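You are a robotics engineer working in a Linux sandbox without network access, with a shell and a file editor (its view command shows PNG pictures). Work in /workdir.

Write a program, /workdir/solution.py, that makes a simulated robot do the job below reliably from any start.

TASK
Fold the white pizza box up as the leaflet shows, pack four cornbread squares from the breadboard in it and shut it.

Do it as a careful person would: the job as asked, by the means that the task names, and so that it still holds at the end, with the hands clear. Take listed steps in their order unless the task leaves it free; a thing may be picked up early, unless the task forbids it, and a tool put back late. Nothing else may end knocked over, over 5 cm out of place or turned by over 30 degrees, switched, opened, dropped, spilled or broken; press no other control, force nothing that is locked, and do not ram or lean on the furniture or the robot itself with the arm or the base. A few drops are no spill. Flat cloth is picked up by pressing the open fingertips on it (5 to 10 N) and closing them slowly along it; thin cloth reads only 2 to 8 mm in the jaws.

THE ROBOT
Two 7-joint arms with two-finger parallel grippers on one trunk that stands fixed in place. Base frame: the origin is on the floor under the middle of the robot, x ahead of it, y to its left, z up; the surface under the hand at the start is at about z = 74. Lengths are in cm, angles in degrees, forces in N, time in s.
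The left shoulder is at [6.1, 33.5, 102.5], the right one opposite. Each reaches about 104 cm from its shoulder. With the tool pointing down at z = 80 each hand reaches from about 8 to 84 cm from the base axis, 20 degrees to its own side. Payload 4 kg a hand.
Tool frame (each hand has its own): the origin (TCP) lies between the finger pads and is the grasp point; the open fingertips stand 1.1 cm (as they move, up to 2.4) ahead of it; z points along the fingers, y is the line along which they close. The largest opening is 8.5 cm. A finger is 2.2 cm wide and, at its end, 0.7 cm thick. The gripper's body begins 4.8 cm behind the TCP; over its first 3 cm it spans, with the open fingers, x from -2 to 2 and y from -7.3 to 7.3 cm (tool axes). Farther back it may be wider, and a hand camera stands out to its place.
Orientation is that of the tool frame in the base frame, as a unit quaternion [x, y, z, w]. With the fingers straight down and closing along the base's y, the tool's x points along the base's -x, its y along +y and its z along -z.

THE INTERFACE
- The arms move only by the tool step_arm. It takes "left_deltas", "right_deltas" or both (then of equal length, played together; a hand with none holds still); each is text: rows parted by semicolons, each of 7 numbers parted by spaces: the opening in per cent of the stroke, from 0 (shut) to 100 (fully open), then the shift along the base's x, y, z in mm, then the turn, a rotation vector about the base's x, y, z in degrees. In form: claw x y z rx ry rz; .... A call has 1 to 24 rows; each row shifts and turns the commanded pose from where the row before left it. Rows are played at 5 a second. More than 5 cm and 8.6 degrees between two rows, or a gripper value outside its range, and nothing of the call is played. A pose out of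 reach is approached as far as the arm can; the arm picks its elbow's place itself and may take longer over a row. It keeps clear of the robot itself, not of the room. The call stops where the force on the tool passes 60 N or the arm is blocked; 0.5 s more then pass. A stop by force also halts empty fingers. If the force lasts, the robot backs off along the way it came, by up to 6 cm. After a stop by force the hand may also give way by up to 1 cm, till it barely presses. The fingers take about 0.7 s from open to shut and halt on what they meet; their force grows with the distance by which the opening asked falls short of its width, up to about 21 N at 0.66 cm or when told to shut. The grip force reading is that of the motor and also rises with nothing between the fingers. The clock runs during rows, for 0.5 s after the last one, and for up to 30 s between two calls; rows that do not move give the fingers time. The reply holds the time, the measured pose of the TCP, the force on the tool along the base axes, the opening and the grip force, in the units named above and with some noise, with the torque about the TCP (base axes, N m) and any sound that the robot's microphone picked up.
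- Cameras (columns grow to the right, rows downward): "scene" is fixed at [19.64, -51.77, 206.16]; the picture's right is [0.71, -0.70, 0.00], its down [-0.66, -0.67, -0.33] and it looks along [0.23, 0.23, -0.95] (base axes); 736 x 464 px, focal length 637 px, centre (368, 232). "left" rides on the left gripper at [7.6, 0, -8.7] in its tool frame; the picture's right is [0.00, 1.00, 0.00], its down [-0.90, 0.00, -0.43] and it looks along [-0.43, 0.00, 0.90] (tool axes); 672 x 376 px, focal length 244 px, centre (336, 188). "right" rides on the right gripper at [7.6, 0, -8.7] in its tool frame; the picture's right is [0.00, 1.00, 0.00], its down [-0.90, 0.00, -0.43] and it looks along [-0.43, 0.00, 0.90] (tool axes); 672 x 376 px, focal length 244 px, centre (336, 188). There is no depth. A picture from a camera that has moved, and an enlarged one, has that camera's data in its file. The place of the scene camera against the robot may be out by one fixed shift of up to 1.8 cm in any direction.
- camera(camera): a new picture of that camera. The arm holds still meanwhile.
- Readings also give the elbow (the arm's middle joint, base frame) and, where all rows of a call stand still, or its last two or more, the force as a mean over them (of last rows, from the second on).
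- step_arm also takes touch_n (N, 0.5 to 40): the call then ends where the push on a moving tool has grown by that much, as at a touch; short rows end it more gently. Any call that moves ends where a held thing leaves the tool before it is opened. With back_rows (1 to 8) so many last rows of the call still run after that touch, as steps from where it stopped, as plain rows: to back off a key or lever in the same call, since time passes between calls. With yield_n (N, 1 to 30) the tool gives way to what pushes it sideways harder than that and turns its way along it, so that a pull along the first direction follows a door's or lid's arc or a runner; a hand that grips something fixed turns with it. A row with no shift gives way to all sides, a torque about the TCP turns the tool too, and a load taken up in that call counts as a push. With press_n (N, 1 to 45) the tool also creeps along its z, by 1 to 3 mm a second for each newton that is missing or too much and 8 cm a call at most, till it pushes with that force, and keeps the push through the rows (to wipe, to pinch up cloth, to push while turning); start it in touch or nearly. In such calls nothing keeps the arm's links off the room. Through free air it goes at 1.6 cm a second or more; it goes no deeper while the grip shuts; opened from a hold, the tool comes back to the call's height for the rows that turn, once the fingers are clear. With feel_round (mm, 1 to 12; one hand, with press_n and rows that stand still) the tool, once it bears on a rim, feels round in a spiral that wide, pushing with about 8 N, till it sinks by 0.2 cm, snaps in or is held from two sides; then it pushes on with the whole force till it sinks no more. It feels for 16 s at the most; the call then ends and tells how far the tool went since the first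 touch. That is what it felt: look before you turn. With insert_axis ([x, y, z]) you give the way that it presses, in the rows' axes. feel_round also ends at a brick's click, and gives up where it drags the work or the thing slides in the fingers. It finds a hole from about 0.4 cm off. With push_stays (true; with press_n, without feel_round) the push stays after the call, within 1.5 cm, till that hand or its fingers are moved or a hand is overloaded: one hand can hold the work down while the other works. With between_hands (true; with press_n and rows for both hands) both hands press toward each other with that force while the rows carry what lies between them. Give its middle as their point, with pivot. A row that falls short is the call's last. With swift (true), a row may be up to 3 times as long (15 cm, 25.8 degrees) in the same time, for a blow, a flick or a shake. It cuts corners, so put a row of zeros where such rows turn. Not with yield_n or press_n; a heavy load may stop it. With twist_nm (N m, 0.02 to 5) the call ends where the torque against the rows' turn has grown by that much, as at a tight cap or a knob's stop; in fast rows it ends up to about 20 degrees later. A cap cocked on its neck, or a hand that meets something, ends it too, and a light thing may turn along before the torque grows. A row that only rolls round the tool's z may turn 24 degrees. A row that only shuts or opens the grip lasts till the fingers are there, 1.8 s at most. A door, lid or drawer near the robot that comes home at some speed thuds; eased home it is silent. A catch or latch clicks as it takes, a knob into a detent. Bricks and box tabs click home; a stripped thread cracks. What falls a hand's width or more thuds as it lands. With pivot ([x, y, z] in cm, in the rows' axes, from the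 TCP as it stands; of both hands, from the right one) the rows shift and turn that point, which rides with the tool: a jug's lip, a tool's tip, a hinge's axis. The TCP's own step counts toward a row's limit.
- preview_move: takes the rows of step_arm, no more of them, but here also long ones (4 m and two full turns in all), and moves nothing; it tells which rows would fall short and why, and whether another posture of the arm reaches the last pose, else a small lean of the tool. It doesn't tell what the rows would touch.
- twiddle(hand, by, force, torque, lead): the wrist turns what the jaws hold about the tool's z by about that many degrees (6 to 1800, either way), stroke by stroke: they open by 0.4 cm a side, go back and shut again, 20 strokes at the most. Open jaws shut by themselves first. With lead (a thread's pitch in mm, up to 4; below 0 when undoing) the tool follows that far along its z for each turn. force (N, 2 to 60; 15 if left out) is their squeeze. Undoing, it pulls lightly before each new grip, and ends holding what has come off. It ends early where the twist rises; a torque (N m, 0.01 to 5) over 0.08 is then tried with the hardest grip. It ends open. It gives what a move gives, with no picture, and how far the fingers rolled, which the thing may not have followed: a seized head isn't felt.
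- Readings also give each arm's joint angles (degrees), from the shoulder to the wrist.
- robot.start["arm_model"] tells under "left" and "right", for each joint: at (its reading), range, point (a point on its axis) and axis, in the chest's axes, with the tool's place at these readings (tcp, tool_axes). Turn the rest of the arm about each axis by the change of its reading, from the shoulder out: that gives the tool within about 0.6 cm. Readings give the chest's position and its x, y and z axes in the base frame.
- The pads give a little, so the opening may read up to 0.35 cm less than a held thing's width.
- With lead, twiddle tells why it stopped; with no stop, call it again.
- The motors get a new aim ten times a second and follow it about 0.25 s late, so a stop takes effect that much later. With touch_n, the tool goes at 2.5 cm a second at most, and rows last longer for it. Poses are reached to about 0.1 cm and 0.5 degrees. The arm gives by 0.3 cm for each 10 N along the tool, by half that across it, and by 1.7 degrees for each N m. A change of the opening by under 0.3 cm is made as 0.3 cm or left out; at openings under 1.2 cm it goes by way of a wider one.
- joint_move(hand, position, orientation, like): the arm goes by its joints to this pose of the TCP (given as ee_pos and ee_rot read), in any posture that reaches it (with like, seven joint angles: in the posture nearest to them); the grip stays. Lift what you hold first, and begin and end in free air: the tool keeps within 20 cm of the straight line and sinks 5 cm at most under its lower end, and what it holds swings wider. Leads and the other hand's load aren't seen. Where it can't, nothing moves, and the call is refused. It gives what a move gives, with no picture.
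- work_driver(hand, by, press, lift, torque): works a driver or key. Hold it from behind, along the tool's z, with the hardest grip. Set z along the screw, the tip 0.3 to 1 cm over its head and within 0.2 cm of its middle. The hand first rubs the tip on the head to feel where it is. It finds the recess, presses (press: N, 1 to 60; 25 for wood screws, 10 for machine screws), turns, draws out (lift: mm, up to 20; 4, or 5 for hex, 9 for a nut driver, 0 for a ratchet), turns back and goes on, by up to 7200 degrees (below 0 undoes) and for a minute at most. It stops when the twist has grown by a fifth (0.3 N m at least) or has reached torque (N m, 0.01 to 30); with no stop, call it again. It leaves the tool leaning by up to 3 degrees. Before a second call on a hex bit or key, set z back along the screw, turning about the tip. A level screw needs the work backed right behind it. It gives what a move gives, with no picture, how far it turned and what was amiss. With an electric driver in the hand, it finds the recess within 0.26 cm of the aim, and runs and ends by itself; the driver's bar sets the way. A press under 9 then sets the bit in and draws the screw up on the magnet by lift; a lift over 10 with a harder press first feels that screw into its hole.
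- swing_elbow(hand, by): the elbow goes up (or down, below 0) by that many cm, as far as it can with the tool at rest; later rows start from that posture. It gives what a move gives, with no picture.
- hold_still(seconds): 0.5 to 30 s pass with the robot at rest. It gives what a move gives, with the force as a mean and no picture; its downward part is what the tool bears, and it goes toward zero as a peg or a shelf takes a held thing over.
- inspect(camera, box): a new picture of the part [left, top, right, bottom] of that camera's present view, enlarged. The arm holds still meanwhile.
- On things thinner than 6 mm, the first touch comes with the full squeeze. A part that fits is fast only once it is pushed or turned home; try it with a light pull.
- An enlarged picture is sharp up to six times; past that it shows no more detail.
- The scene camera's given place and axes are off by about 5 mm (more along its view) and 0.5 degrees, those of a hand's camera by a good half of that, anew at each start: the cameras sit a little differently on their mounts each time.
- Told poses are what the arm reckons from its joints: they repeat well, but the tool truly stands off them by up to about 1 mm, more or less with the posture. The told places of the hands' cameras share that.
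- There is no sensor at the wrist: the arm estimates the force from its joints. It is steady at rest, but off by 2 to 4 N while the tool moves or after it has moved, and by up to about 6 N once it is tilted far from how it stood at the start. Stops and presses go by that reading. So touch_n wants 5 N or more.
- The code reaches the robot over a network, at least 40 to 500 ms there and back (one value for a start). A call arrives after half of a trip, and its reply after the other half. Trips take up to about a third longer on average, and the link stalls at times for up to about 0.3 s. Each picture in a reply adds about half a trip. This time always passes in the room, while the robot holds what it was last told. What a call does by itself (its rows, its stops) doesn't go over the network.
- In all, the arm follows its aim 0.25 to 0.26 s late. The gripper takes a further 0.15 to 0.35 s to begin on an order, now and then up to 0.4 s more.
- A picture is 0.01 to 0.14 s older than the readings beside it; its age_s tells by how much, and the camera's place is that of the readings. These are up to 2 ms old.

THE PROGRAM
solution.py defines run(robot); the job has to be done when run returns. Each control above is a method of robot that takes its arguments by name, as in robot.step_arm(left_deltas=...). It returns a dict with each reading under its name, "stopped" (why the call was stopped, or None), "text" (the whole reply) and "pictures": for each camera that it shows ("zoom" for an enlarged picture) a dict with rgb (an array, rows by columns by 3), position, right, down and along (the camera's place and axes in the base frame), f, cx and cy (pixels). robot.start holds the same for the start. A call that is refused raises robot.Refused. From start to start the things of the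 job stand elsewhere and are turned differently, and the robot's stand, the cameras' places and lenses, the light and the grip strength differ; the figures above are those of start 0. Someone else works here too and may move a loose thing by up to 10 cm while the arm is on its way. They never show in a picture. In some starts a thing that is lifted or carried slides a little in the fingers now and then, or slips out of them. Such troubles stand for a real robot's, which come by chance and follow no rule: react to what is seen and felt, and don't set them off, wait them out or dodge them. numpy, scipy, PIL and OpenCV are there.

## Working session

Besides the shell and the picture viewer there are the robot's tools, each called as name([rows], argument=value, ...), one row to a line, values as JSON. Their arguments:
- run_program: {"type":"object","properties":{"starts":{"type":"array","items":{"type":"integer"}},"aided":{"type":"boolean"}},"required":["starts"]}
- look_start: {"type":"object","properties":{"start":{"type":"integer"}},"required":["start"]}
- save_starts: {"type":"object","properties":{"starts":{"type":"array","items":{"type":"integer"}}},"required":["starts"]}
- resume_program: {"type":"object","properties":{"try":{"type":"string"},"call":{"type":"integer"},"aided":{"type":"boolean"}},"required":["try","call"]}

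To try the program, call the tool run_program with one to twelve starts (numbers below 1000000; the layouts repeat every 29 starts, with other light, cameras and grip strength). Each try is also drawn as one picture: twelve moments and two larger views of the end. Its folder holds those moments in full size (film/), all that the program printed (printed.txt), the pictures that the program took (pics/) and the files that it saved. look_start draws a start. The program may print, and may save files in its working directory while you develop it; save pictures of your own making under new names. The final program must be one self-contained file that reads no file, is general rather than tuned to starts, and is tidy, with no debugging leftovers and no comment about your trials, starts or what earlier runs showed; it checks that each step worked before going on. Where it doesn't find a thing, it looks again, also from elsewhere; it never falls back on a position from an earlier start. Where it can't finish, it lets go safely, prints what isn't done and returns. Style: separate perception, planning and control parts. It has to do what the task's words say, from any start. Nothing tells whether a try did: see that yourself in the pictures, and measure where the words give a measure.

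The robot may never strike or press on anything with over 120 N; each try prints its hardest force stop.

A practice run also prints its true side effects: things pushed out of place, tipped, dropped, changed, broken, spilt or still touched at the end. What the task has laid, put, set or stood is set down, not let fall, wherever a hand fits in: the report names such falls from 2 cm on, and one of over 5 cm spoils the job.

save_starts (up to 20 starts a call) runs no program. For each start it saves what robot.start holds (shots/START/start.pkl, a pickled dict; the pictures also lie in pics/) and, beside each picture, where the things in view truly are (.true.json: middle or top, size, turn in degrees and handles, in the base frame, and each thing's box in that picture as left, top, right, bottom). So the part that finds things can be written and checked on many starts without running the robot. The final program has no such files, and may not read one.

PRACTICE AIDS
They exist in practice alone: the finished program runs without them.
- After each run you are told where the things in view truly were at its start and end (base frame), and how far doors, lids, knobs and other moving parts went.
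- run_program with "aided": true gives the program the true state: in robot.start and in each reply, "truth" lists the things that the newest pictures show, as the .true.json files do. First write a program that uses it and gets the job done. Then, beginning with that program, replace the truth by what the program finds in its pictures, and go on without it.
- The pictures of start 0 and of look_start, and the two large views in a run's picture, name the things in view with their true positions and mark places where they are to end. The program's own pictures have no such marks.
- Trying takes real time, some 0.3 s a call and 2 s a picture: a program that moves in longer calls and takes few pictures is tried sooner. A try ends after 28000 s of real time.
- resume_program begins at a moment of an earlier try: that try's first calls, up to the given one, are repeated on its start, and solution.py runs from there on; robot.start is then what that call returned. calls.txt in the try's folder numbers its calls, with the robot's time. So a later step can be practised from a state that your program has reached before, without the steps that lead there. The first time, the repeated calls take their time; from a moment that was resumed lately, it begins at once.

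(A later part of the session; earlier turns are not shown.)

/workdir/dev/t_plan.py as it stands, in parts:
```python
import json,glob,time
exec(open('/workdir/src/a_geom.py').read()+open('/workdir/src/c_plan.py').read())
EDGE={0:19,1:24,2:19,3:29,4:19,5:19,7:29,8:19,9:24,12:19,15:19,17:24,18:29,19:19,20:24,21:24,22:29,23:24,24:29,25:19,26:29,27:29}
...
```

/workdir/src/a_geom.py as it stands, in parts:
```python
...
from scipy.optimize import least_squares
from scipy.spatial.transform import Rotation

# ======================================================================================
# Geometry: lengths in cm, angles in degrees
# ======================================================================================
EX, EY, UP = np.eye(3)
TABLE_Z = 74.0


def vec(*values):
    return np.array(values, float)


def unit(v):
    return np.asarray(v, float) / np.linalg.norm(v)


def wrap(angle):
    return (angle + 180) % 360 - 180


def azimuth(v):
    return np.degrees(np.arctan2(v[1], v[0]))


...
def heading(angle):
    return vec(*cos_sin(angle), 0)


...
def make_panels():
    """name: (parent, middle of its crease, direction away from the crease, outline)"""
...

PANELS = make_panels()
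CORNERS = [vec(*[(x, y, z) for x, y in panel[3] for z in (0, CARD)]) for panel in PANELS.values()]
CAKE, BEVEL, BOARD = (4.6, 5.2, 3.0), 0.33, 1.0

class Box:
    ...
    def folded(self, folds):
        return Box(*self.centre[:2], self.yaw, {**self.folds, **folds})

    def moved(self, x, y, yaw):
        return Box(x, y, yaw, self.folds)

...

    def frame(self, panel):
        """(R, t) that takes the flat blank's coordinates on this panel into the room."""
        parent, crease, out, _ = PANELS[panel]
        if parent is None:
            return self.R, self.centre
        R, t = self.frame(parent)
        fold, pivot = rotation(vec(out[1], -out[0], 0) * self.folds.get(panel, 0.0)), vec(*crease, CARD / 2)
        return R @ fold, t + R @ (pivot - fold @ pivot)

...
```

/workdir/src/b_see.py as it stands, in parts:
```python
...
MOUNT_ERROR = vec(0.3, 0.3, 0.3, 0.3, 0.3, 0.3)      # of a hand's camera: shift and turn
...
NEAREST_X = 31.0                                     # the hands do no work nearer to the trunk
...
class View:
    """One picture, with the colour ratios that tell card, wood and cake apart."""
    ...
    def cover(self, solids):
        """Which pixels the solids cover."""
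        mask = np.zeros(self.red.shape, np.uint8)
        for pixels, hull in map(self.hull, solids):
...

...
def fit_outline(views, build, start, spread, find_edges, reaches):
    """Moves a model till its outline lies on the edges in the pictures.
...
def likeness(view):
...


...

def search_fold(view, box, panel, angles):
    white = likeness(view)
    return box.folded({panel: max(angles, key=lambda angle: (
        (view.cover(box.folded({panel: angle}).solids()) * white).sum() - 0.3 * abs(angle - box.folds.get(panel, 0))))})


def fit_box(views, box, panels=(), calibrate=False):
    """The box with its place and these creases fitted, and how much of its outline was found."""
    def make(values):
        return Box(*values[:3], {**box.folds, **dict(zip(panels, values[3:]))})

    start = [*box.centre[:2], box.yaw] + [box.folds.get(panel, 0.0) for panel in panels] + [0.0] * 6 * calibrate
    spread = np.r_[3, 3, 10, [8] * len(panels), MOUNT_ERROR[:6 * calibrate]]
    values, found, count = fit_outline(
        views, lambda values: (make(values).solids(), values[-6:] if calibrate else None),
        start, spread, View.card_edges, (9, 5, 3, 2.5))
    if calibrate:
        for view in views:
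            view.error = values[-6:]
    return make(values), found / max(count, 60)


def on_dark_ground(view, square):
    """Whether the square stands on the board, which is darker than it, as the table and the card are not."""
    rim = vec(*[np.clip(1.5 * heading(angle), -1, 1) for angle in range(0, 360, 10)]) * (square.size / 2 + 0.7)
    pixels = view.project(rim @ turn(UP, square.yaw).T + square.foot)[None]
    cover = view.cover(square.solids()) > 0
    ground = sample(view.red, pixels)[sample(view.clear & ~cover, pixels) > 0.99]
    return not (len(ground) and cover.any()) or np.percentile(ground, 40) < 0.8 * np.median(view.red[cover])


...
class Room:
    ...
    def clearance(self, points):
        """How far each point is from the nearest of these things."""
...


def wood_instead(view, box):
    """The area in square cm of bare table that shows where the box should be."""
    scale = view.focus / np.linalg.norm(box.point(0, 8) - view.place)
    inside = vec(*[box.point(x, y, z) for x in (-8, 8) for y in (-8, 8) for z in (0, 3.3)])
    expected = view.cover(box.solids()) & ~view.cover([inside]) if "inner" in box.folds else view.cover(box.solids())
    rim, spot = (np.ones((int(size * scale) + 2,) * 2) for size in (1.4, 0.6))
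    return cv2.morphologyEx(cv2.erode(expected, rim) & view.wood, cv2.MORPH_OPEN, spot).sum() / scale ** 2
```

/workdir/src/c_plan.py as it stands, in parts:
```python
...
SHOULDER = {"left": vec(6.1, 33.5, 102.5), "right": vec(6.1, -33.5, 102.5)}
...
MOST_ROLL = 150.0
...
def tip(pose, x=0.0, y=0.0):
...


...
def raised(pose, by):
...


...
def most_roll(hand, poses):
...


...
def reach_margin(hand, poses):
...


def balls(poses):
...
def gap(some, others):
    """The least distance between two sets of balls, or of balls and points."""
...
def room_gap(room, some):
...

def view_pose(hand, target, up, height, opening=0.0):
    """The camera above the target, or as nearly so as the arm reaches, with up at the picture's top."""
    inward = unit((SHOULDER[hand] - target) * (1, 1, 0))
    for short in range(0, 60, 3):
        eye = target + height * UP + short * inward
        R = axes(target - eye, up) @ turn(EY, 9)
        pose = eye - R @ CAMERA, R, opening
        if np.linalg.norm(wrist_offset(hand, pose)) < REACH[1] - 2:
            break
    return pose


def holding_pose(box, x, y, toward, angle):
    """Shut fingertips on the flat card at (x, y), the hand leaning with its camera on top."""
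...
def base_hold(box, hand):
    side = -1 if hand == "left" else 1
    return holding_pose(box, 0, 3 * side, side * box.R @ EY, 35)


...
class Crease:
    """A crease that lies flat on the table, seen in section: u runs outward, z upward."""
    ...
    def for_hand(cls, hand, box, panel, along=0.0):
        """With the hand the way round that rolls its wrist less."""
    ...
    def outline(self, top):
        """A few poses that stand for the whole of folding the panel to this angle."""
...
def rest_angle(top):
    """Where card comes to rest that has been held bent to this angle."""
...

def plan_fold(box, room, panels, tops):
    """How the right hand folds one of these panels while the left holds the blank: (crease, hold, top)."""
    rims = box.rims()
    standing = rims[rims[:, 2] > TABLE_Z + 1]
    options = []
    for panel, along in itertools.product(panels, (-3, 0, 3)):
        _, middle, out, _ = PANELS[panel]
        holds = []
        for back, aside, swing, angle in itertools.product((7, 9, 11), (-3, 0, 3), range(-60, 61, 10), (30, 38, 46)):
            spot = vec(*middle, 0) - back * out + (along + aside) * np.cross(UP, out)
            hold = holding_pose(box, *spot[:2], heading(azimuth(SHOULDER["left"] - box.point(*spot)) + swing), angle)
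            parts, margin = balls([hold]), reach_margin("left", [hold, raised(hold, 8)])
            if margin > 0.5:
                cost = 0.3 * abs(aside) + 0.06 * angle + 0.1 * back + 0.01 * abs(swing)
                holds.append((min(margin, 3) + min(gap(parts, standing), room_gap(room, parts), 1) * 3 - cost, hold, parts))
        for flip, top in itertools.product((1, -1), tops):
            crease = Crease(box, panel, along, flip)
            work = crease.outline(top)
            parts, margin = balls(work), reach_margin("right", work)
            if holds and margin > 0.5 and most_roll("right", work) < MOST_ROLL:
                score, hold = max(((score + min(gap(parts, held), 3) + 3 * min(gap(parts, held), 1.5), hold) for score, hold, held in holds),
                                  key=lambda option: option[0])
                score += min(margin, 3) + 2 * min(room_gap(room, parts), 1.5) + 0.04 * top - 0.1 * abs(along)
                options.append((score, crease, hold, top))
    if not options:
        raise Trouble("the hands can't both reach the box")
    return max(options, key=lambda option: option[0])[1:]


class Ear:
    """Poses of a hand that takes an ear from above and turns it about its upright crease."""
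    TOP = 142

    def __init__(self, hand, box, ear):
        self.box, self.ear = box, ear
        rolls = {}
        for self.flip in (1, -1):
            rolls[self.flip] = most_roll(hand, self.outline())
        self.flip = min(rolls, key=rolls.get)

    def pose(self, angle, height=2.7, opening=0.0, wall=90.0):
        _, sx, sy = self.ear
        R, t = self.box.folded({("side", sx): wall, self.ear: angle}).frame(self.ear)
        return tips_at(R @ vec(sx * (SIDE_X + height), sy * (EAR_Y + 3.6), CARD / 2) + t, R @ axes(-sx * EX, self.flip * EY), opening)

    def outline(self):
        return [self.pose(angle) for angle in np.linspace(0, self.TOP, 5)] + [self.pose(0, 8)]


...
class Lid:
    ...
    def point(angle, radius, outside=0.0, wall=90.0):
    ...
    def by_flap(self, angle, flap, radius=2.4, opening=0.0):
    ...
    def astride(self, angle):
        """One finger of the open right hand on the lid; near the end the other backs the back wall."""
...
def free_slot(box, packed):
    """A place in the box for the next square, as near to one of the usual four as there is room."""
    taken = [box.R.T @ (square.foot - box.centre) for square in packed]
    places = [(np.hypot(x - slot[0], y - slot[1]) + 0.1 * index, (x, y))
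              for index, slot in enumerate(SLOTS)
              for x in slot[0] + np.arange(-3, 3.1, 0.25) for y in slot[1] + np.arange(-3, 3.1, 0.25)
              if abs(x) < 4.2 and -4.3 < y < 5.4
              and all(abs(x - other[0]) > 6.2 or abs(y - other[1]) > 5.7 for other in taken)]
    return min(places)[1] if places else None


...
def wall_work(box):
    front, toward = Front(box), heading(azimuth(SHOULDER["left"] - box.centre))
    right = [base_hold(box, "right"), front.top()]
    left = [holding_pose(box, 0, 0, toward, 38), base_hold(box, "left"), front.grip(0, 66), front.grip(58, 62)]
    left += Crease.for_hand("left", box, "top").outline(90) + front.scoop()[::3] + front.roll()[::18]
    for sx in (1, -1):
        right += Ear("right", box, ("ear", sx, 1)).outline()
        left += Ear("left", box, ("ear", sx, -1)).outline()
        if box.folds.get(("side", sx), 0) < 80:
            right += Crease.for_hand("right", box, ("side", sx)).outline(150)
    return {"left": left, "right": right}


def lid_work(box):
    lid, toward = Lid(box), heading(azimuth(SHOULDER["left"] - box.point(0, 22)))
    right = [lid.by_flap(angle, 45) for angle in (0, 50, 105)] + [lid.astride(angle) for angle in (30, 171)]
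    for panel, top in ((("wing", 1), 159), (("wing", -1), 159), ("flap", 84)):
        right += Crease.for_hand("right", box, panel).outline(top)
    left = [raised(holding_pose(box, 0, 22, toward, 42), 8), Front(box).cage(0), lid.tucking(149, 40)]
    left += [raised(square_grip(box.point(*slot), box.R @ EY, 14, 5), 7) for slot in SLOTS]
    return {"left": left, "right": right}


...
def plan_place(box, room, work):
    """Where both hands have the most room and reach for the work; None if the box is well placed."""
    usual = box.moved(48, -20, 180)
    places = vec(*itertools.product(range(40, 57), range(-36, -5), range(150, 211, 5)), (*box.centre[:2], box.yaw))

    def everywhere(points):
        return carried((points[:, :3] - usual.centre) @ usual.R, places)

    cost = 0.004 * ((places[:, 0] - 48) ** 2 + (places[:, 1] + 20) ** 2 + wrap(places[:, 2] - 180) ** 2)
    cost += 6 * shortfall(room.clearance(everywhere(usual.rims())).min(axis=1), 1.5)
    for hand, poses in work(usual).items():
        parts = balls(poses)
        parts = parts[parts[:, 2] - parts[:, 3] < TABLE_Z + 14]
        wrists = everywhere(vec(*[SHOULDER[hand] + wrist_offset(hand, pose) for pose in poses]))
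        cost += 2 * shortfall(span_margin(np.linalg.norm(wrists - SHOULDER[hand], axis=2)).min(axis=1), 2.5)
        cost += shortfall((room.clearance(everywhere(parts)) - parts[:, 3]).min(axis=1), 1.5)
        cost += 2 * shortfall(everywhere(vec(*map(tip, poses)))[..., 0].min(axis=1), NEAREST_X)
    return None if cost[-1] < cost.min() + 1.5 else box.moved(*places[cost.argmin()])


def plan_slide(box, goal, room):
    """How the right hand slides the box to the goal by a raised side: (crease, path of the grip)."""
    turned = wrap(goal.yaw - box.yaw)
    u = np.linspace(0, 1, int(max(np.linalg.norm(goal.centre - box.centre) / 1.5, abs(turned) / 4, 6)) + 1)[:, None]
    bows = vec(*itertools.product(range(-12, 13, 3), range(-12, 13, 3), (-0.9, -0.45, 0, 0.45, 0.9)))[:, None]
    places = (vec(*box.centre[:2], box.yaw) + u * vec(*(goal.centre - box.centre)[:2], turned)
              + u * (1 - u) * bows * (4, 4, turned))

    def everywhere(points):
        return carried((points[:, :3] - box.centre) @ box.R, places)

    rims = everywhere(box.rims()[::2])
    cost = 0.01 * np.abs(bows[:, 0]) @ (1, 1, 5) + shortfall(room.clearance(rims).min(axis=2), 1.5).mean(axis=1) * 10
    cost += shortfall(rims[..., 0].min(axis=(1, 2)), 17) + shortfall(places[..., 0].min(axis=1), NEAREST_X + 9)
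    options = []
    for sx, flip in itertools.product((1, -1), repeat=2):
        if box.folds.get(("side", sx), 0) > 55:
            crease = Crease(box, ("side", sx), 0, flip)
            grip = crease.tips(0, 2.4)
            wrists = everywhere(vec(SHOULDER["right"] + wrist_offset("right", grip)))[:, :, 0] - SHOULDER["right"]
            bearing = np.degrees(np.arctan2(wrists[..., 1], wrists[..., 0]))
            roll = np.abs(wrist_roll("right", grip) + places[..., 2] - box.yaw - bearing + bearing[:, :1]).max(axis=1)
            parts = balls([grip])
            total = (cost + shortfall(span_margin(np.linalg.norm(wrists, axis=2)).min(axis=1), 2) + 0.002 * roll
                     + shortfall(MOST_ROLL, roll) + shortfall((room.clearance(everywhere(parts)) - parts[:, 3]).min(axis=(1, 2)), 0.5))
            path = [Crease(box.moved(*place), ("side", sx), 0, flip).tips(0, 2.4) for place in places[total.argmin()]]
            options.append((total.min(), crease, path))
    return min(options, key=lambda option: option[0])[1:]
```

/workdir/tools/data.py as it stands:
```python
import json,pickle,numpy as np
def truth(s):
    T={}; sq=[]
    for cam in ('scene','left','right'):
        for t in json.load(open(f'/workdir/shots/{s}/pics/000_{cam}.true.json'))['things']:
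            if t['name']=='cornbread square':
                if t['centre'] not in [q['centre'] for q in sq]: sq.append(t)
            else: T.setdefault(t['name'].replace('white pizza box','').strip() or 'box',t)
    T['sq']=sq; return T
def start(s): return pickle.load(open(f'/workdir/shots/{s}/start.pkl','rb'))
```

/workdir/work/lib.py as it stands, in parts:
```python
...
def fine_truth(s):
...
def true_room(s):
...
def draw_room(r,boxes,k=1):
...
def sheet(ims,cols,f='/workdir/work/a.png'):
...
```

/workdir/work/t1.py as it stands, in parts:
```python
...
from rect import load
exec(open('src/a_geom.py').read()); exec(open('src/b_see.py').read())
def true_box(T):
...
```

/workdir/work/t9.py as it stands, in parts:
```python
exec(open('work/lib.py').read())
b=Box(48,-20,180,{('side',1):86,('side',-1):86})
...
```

```bash
cd /workdir; python3 - <<'E'
p='src/a_geom.py'; s=open(p).read()
s=s.replace('''from scipy.spatial.transform import Rotation

''','''from scipy.spatial.transform import Rotation


class Trouble(Exception):
    """A step did not go as it should."""


''',1)
s=s.replace('''    def moved(self, x, y, yaw):''','''    def angle(self, panel):
        return self.folds.get(panel, 0.0)

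    def moved(self, x, y, yaw):''')
s=s.replace('''    def frame(self, panel):''','''    def local(self, points):
        return (points - self.centre) @ self.R

    def frame(self, panel):''')
s=s.replace("self.folds.get(panel, 0.0)), vec(*crease","self.angle(panel)), vec(*crease")
s=s.replace('''PANELS = make_panels()
''','''PANELS = make_panels()
SIDES, WINGS = ([(name, 1), (name, -1)] for name in ("side", "wing"))
''')
open(p,'w').write(s)

p='src/b_see.py'; s=open(p).read()
s=s.replace("box.folds.get(panel, 0))))})","box.angle(panel))))})").replace("[box.folds.get(panel, 0.0) for panel in panels]","[box.angle(panel) for panel in panels]")
s=s.replace('''def search_fold(view, box, panel, angles):
    white = likeness(view)
    return box.folded({panel: max(angles, key=lambda angle: (
        (view.cover(box.folded({panel: angle}).solids()) * white).sum() - 0.3 * abs(angle - box.angle(panel))))})
''','''def search_fold(views, box, panel):
    """The box with this crease at the angle that best fits what is white in the pictures."""
    whites = [likeness(view) for view in views]

    def fit(angle):
        solids = box.folded({panel: angle}).solids()
        return sum((view.cover(solids) * white).sum() for view, white in zip(views, whites)) - abs(angle - box.angle(panel))

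    return box.folded({panel: max([box.angle(panel), *range(0, 100, 5)], key=fit)})
''')
s=s.replace('''def on_dark_ground''','''def calibrate(view, box, doubt):
    """The error in a camera's stated place and axes, from its picture of the box."""
    return fit_outline([view], lambda error: (box.solids(), error), np.zeros(6), doubt * MOUNT_ERROR,
                       View.card_edges, (14, 9, 5, 3))[0]


def on_dark_ground''')
s=s.replace('''if "inner" in box.folds else view.cover(box.solids())''','''if box.angle("back") > 20 else view.cover(box.solids())''')
open(p,'w').write(s)

p='src/c_plan.py'; s=open(p).read()
s=s.replace('''def view_pose(hand, target, up, height, opening=0.0):
    """The camera above the target, or as nearly so as the arm reaches, with up at the picture's top."""
    inward = unit((SHOULDER[hand] - target) * (1, 1, 0))
    for short in range(0, 60, 3):
        eye = target + height * UP + short * inward
''','''def view_pose(hand, target, offset, up, opening=0.0):
    """The camera at the offset from its target, or as nearly so as the arm reaches; up is the picture's top."""
    inward = unit((SHOULDER[hand] - target) * (1, 1, 0))
    for short in range(0, 60, 3):
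        eye = target + offset + short * inward
''')
s=s.replace('''    side = -1 if hand == "left" else 1
    return holding_pose(box, 0, 3 * side, side * box.R @ EY, 35)''','''    """The left hand holds the base down from the front, the right one from the back."""
    side = -1 if hand == "left" else 1
    return holding_pose(box, -1, 4.5 * side, heading(box.yaw + side * 90 + 20), 38)''')
a=s.index("def plan_fold("); b=s.index("class Ear:")
s=s[:a]+'''def plan_fold(box, room, panels, tops):
    """How the right hand folds one of these panels while the left holds the blank: (crease, hold, top) or None."""
    rims = box.rims()
    standing = rims[rims[:, 2] > TABLE_Z + 1]
    options = []
    for panel in panels:
        _, middle, out, _ = PANELS[panel]
        for along in (-5.5, -3, 0, 3, 5.5) if panel in SIDES else (-3, 0, 3):
            holds = []
            for back, aside, swing, angle in itertools.product((7, 9, 11), (-3, 0, 3), range(-60, 61, 12), (30, 38, 46, 52)):
                spot = vec(*middle, 0) - back * out + (along + aside) * np.cross(UP, out)
                hold = holding_pose(box, *spot[:2], heading(azimuth(SHOULDER["left"] - box.point(*spot)) + swing), angle)
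                parts, margin = balls([hold]), reach_margin("left", [hold, raised(hold, 4)])
                clear = min(gap(parts, standing), room_gap(room, parts), 1)
                if margin > 0.5 and clear > -0.5 and abs(along + aside) < 7:
                    cost = 0.3 * abs(aside) + 0.06 * angle + 0.1 * back + 0.01 * abs(swing)
                    holds.append((min(margin, 3) + 3 * clear - cost, hold, parts))
            for flip, top in itertools.product((1, -1), tops):
                crease = Crease(box, panel, along, flip)
                work = crease.outline(top)
                parts, margin = balls(work), reach_margin("right", work)
                clear = min(room_gap(room, parts), tip(work[0])[0] - NEAREST_X + 1.5, 1.5)
                if margin > 1 and clear > -0.5 and most_roll("right", work) < MOST_ROLL:
                    own = min(margin, 4) + 2 * clear + 0.04 * top - 0.15 * abs(along)
                    gaps = [gap(parts, held) for _, _, held in holds]
                    options += [(own + score + 1.5 * min(between, 3), crease, hold, top)
                                for (score, hold, _), between in zip(holds, gaps) if between > 0.5]
    return max(options, key=lambda option: option[0])[1:] if options else None


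'''+s[b:]
s=s.replace('''        if box.folds.get(("side", sx), 0) < 80:''','''        if box.angle(("side", sx)) < 80:''').replace('''if box.folds.get(("side", sx), 0) > 55:''','''if box.angle(("side", sx)) > 52:''')
s=s.replace("box.R.T @ (square.foot - box.centre)","box.local(square.foot)").replace("(points[:, :3] - usual.centre) @ usual.R","usual.local(points[:, :3])").replace("(points[:, :3] - box.centre) @ box.R","box.local(points[:, :3])")
s=s.replace('''    right = [lid.by_flap(angle, 45) for angle in (0, 50, 105)] + [lid.astride(angle) for angle in (30, 171)]
    for panel, top in ((("wing", 1), 159), (("wing", -1), 159), ("flap", 84)):
        right += Crease.for_hand("right", box, panel).outline(top)
''','''    right = [lid.by_flap(angle, 45) for angle in (0, 50, 105)] + [lid.astride(angle) for angle in (30, 171)]
    for panel in WINGS + ["flap"]:
        right += Crease.for_hand("right", box, panel).outline(120)
''')
s=s.replace('''    return None if cost[-1] < cost.min() + 1.5 else box.moved(*places[cost.argmin()])''','''    step = abs(places[cost.argmin()] - places[-1])
    near = max(step[:2]) < 1.2 and abs(wrap(step[2])) < 3.5
    return None if near or cost[-1] < cost.min() + 2.5 else box.moved(*places[cost.argmin()])''')
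open(p,'w').write(s)
E
cat > work/t8.py <<'E'
exec(open('work/lib.py').read())
def stats(room,b,work):
    out=[]
    for h,ps in work(b).items(): out.append('%s r%.1f c%.1f q%d'%(h[0],reach_margin(h,ps),room_gap(room,balls(ps)),most_roll(h,ps)))
    return '(%d %d %d) %s b%.1f'%(*b.centre[:2],b.yaw%360,' '.join(out),room.clearance(b.rims()).min())
def slide(b,g,room):
    c,path=plan_slide(b,g,room); g0=path[0]; loc=(b.rims()-g0[0])@g0[1]
    cl=[room.clearance(p[0]+loc@p[1].T).min() for p in path]
    return 'slide c%.1f/%.1f'%(cl[0],min(cl))
def fold(b,room,panels,tops):
    o=plan_fold(b,room,panels,tops)
    if not o: return None,'none'
    c,hold,top=o; w=c.outline(top)
    return o,'%+d top%d g%.1f r%.0f/%.0f'%(c.panel[1],top,gap(balls(w),balls([hold])),reach_margin('right',w),reach_margin('left',[hold]))
ims=[]
for s in map(int,sys.argv[1:]) if sys.argv[1:] else range(29):
    room=true_room(s); b=fine_truth(s); t=time.time()
    o,l=fold(b,room,SIDES,(150,130,110))
    if not o: print(s,'NONE'); continue
    b1=b.folded({o[0].panel:rest_angle(o[2])-3}); o2,l2=fold(b1,room,[p for p in SIDES if p!=o[0].panel],(150,))
    if o2: b1=b1.folded({o2[0].panel:86})
    g1=plan_place(b1,room,wall_work) or b1
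    F={('side',1):86,('side',-1):86,'front':90,'top':90,'inner':90,**{('ear',x,y):85 for x in(1,-1) for y in(1,-1)}}
    b2=g1.folded(F); g2=plan_place(b2,room,lid_work)
    print(s,l,'|',l2,'|',slide(b1,g1,room),stats(room,g1,wall_work),'|','moved' if g2 else 'stay','t%.0f'%(time.time()-t))
    im=draw_room(room,[(b,(0,0,255)),(g1,(255,0,0)),(g2 or b2,(0,160,0))]); cv2.putText(im,str(s),(3,172),0,0.5,(0,0,0)); ims.append(im)
sheet(ims,5)
E
time python3 work/t8.py
```

```text
0 +1 top150 g2.9 r16/3 | none | slide c-0.5/-0.5 (42 -27 165) l r-0.3 c-1.0 q131 r r-0.3 c12.9 q120 b0.5 | moved t4
1 +1 top150 g3.6 r18/5 | -1 top150 g3.2 r2/17 | slide c1.5/1.5 (47 -19 180) l r2.7 c1.5 q141 r r4.6 c14.7 q120 b3.5 | moved t5
2 +1 top150 g3.4 r14/8 | none | slide c1.0/1.0 (44 -23 170) l r1.8 c1.0 q133 r r2.3 c14.7 q118 b1.0 | moved t4
3 -1 top150 g3.1 r17/21 | +1 top150 g3.4 r4/20 | slide c8.5/2.1 (47 -19 180) l r2.7 c6.7 q141 r r4.6 c1.9 q120 b2.1 | moved t4
4 +1 top150 g2.4 r18/3 | -1 top150 g3.2 r21/10 | slide c7.5/1.1 (43 -22 175) l r2.7 c0.0 q140 r r1.9 c14.1 q121 b2.0 | moved t4
5 -1 top150 g3.2 r18/13 | +1 top150 g3.4 r9/16 | slide c2.5/0.5 (43 -12 195) l r5.9 c1.8 q159 r r2.4 c9.9 q123 b1.8 | moved t5
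6 -1 top150 g3.1 r16/17 | +1 top150 g3.5 r4/18 | slide c0.5/0.5 (47 -19 180) l r2.7 c1.5 q141 r r4.6 c12.0 q120 b5.8 | moved t4
7 -1 top150 g3.2 r20/7 | +1 top150 g3.4 r2/19 | slide c5.8/3.1 (47 -19 180) l r2.7 c3.3 q141 r r4.6 c20.6 q120 b3.2 | stay t4
8 -1 top150 g3.6 r4/21 | +1 top150 g3.3 r21/10 | slide c1.1/1.1 (48 -15 180) l r5.4 c3.9 q137 r r8.3 c9.5 q115 b2.0 | moved t4
9 -1 top150 g3.7 r5/22 | +1 top150 g1.6 r12/3 | slide c2.0/2.0 (47 -19 180) l r2.7 c1.5 q141 r r4.6 c19.8 q120 b6.5 | moved t4
10 -1 top150 g3.4 r7/20 | +1 top150 g3.4 r10/8 | slide c3.1/1.6 (44 -17 185) l r5.5 c1.2 q149 r r2.5 c16.9 q122 b5.1 | stay t5
11 +1 top150 g2.1 r14/3 | none | slide c0.5/0.5 (47 -20 185) l r1.4 c2.9 q148 r r2.0 c2.5 q124 b1.0 | moved t4
12 +1 top150 g3.4 r18/8 | none | slide c1.5/1.5 (48 -15 180) l r5.4 c3.5 q137 r r8.3 c10.8 q115 b2.0 | moved t4
13 -1 top150 g3.4 r9/23 | +1 top150 g3.5 r7/11 | slide c2.2/2.0 (42 -13 190) l r7.6 c0.9 q154 r r3.0 c13.0 q121 b5.1 | moved t5
14 -1 top150 g3.6 r6/20 | +1 top150 g3.6 r10/5 | slide c5.0/2.0 (47 -19 180) l r2.7 c3.4 q141 r r4.6 c13.5 q120 b4.9 | moved t4
15 -1 top150 g3.7 r4/13 | +1 top150 g1.4 r17/1 | slide c-1.0/-1.0 (41 -13 190) l r6.8 c1.2 q155 r r2.5 c7.0 q121 b1.5 | moved t4
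16 -1 top150 g3.2 r10/18 | +1 top150 g3.4 r5/21 | slide c0.5/0.5 (44 -23 170) l r1.8 c2.1 q133 r r2.3 c16.6 q118 b1.5 | moved t5
17 +1 top150 g3.2 r15/5 | -1 top150 g3.1 r2/9 | slide c0.5/0.5 (40 -14 185) l r8.2 c1.6 q151 r r2.2 c12.3 q118 b2.0 | moved t4
18 +1 top150 g3.0 r19/12 | none | slide c1.0/1.0 (47 -19 180) l r2.7 c6.2 q141 r r4.6 c16.2 q120 b5.8 | moved t4
19 -1 top150 g3.5 r15/23 | +1 top150 g3.5 r16/6 | slide c2.5/2.5 (47 -19 180) l r2.7 c3.1 q141 r r4.6 c15.7 q120 b3.0 | moved t4
20 +1 top150 g3.3 r17/7 | none | slide c2.5/1.4 (42 -16 185) l r7.4 c1.9 q150 r r2.3 c8.9 q121 b1.8 | moved t4
21 -1 top150 g3.6 r7/19 | +1 top150 g3.2 r16/4 | slide c1.0/1.0 (48 -17 190) l r2.8 c0.8 q151 r r3.0 c3.5 q125 b1.5 | moved t4
22 +1 top150 g2.8 r12/4 | none | slide c-1.0/-1.0 (51 -16 180) l r2.8 c2.9 q135 r r7.7 c1.7 q116 b4.5 | moved t4
23 +1 top150 g2.4 r19/3 | none | slide c1.5/1.5 (44 -17 185) l r5.5 c1.2 q149 r r2.5 c10.6 q122 b4.3 | stay t4
24 NONE
25 -1 top150 g3.7 r5/15 | +1 top150 g1.1 r18/2 | slide c1.0/1.0 (45 -20 180) l r2.9 c1.8 q143 r r2.6 c19.1 q121 b4.6 | moved t4
26 -1 top150 g3.7 r8/23 | +1 top150 g3.1 r14/5 | slide c2.2/1.5 (47 -19 180) l r2.7 c3.0 q141 r r4.6 c20.6 q120 b3.2 | stay t4
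27 +1 top150 g3.3 r20/5 | none | slide c1.0/1.0 (48 -18 185) l r2.5 c2.1 q146 r r4.1 c9.7 q122 b2.7 | moved t4
28 -1 top150 g3.3 r17/11 | +1 top150 g3.0 r3/18 | slide c9.0/4.4 (44 -19 180) l r4.3 c1.3 q143 r r2.8 c23.1 q120 b15.6 | moved t4
real	1m59.502s
user	1m41.048s
sys	0m15.243s
```

```bash
cd /workdir; cat > work/t9.py <<'E'
exec(open('work/lib.py').read())
s=24; room=true_room(s); box=fine_truth(s); print(box.centre,box.yaw)
res=[]
for panel in SIDES:
  _, middle, out, _ = PANELS[panel]
  for along in (-7.3,-5.5,5.5,7.3):
    holds=[]
    for back, aside, swing, angle in itertools.product((5,7, 9, 11,13), (-5,-3, 0, 3,5), range(-60, 61, 12), (30, 38, 46, 52,58)):
        spot = vec(*middle, 0) - back * out + (along + aside) * np.cross(UP, out)
        hold = holding_pose(box, *spot[:2], heading(azimuth(SHOULDER["left"] - box.point(*spot)) + swing), angle)
        m=reach_margin("left", [hold, raised(hold, 4)])
        if m>0.5: holds.append((balls([hold]),back,aside,swing,angle,round(m,1)))
    for flip,top in itertools.product((1,-1),(150,110)):
        w=Crease(box,panel,along,flip).outline(top); P=balls(w)
        for h in holds: res.append((round(gap(P,h[0]),1),panel[1],along,flip,top,round(most_roll('right',w)),round(reach_margin('right',w)),*h[1:]))
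for a in (0,3,5):
  for le in (46,52,58):
    r=sorted([r for r in res if abs(r[8])==a and r[10]==le and r[5]<160 and r[6]>1],reverse=True)[:2]
    for k in r: print(*k)
E
python3 work/t9.py
```

```text
[ 70.01354337 -28.92164078  74.        ] 146.05745835182577
-2.8 1 -5.5 1 110 142 11 11 0 -24 46 2.2
-3.0 1 -7.3 1 110 143 10 11 0 -24 46 2.4
-1.8 1 -5.5 1 110 142 11 13 0 -24 52 2.1
-1.9 1 5.5 -1 110 50 19 9 0 -36 52 0.6
-1.2 1 7.3 1 110 133 20 13 0 -24 58 1.2
-1.3 1 5.5 1 110 134 19 13 0 -24 58 1.6
-0.4 1 -5.5 1 110 142 11 13 -3 -24 46 0.6
-0.6 1 -7.3 1 110 143 10 13 -3 -24 46 0.7
0.4 1 5.5 1 110 134 19 5 -3 -48 52 0.5
0.1 1 5.5 1 110 134 19 13 -3 -24 52 0.8
1.3 1 7.3 1 110 133 20 5 -3 -48 58 0.7
1.2 1 5.5 1 110 134 19 5 -3 -48 58 1.1
1.1 1 -5.5 1 110 142 11 13 -5 -24 46 0.7
0.9 1 -7.3 1 110 143 10 13 -5 -24 46 0.8
1.8 1 7.3 1 110 133 20 5 -5 -48 52 0.6
1.8 1 5.5 1 110 134 19 5 -5 -48 52 0.9
2.9 1 -5.5 1 110 142 11 7 -5 -48 58 1.0
2.8 1 7.3 1 110 133 20 5 -5 -48 58 1.2
```

```bash
cd /workdir; python3 - <<'E'
p='src/c_plan.py'; s=open(p).read()
a=s.index("def plan_fold("); b=s.index("class Ear:")
s=s[:a]+'''def plan_holds(box, room, panel, along, spare):
    """Ways for the left hand to hold the blank behind this place of a crease: (score, pose, its balls)."""
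    _, middle, out, _ = PANELS[panel]
    rims = np.vstack([box.folded({panel: angle}).rims() for angle in (85, 125)])
    standing = rims[rims[:, 2] > TABLE_Z + 1]
    holds = []
    for back, aside, swing, angle in itertools.product((7, 9, 11, 13), (-3, 0, 3), range(-60, 61, 12), (30, 38, 46, 52)):
        spot = vec(*middle, 0) - back * out + (along + aside) * np.cross(UP, out)
        hold = holding_pose(box, *spot[:2], heading(azimuth(SHOULDER["left"] - box.point(*spot)) + swing), angle)
        parts, margin = balls([hold]), reach_margin("left", [hold, raised(hold, 2)])
        if margin > 0.3 + spare and abs(along + aside) < (9 if panel in SIDES else 6.5):
            clear = min(gap(parts, standing), room_gap(room, parts), 1)
            cost = 0.3 * abs(aside) + 0.06 * angle + 0.1 * back + 0.01 * abs(swing)
            holds += [(min(margin, 3) + 3 * clear - cost, hold, parts)] * int(clear > -0.5)
    return holds


def plan_fold(box, room, panels, tops, spare=0.0):
    """How the right hand folds one of these panels while the left holds the blank: (crease, hold, top).

    None if there is no way that has this much reach and room to spare.
    """
    options = []
    for panel in panels:
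        for along in (-5.5, -3, 0, 3, 5.5) if panel in SIDES else (-3, 0, 3):
            holds = plan_holds(box, room, panel, along, spare)
            for flip, top in itertools.product((1, -1), tops):
                crease = Crease(box, panel, along, flip)
                work = crease.outline(top)
                parts, margin = balls(work), reach_margin("right", work)
                clear = min(room_gap(room, parts), tip(work[0])[0] - NEAREST_X + 1.5, 1.5)
                if margin > 1 + spare and clear > spare / 2 - 0.7 and most_roll("right", work) < MOST_ROLL:
                    own = min(margin, 4) + 2 * clear + 0.04 * top - 0.15 * abs(along)
                    gaps = [gap(parts, held) for _, _, held in holds]
                    options += [(own + score + min(between, 3) + 2 * min(between, 1), crease, hold, top)
                                for (score, hold, _), between in zip(holds, gaps) if between > spare - 0.8]
    return max(options, key=lambda option: option[0])[1:] if options else None


'''+s[b:]
open(p,'w').write(s)
p='work/t8.py'; s=open(p).read()
s=s.replace("def fold(b,room,panels,tops):","def fold(b,room,panels,tops,sp=0):").replace("o=plan_fold(b,room,panels,tops)","o=plan_fold(b,room,panels,tops,sp)").replace("if p!=o[0].panel],(150,))","if p!=o[0].panel],(150,),2)")
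s=s.replace("reach_margin('left',[hold]))","reach_margin('left',[hold]))+' h%s a%d l%d'%(np.round(b.local(tip(hold))[:2]).astype(int).tolist(),b.local(c.origin)[1],np.degrees(np.arccos(-hold[1][2,2])))")
open(p,'w').write(s)
E
time python3 work/t8.py 0 1 2 11 15 17 22 23 24 25 | cut -c1-150
```

```text
0 +1 top130 g3.0 r18/4 h[-5, -2] a0 l46 | none | slide c-0.5/-0.5 (45 -28 160) l r-2.6 c-0.1 q123 r r0.9 c11.2 q116 b0.5 | moved t5
1 +1 top150 g2.9 r18/10 h[-3, -2] a0 l46 | none | slide c1.5/1.5 (47 -19 180) l r2.7 c1.5 q141 r r4.6 c14.7 q120 b3.5 | moved t5
2 +1 top150 g3.3 r14/4 h[-4, 1] a0 l38 | none | slide c1.0/1.0 (44 -23 170) l r1.8 c1.0 q133 r r2.3 c14.7 q118 b1.0 | moved t5
11 +1 top150 g2.2 r14/5 h[-5, -3] a0 l52 | none | slide c0.5/0.5 (47 -20 185) l r1.4 c2.9 q148 r r2.0 c2.5 q124 b1.0 | moved t5
15 -1 top150 g3.7 r4/12 h[4, 3] a2 l38 | +1 top150 g1.7 r13/3 h[-5, 3] a5 l52 | slide c-1.0/-1.0 (41 -13 190) l r6.8 c1.2 q155 r r2.5 c7.0 q121 b1.5 |
17 +1 top150 g3.3 r15/3 h[-2, -2] a0 l46 | none | slide c0.5/0.5 (43 -25 165) l r1.0 c0.3 q129 r r0.5 c14.9 q117 b1.0 | moved t4
22 +1 top150 g2.2 r12/4 h[-3, -2] a0 l46 | none | slide c-1.0/-1.0 (51 -16 180) l r2.8 c2.9 q135 r r7.7 c1.7 q116 b4.5 | moved t4
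23 +1 top150 g3.0 r18/3 h[-5, -6] a-3 l52 | none | slide c1.5/1.5 (44 -17 185) l r5.5 c1.2 q149 r r2.5 c10.6 q122 b4.3 | stay t3
24 +1 top110 g-0.1 r13/0 h[-5, -6] a-2 l46 | none | slide c1.0/1.0 (45 -23 160) l r1.2 c0.3 q120 r r1.7 c14.9 q113 b1.0 | moved t3
25 -1 top150 g3.7 r5/14 h[4, 3] a3 l38 | none | slide c1.0/1.0 (47 -19 180) l r2.7 c1.2 q141 r r3.5 c17.4 q120 b3.2 | moved t4
real	0m42.063s
user	0m36.602s
sys	0m5.099s
```

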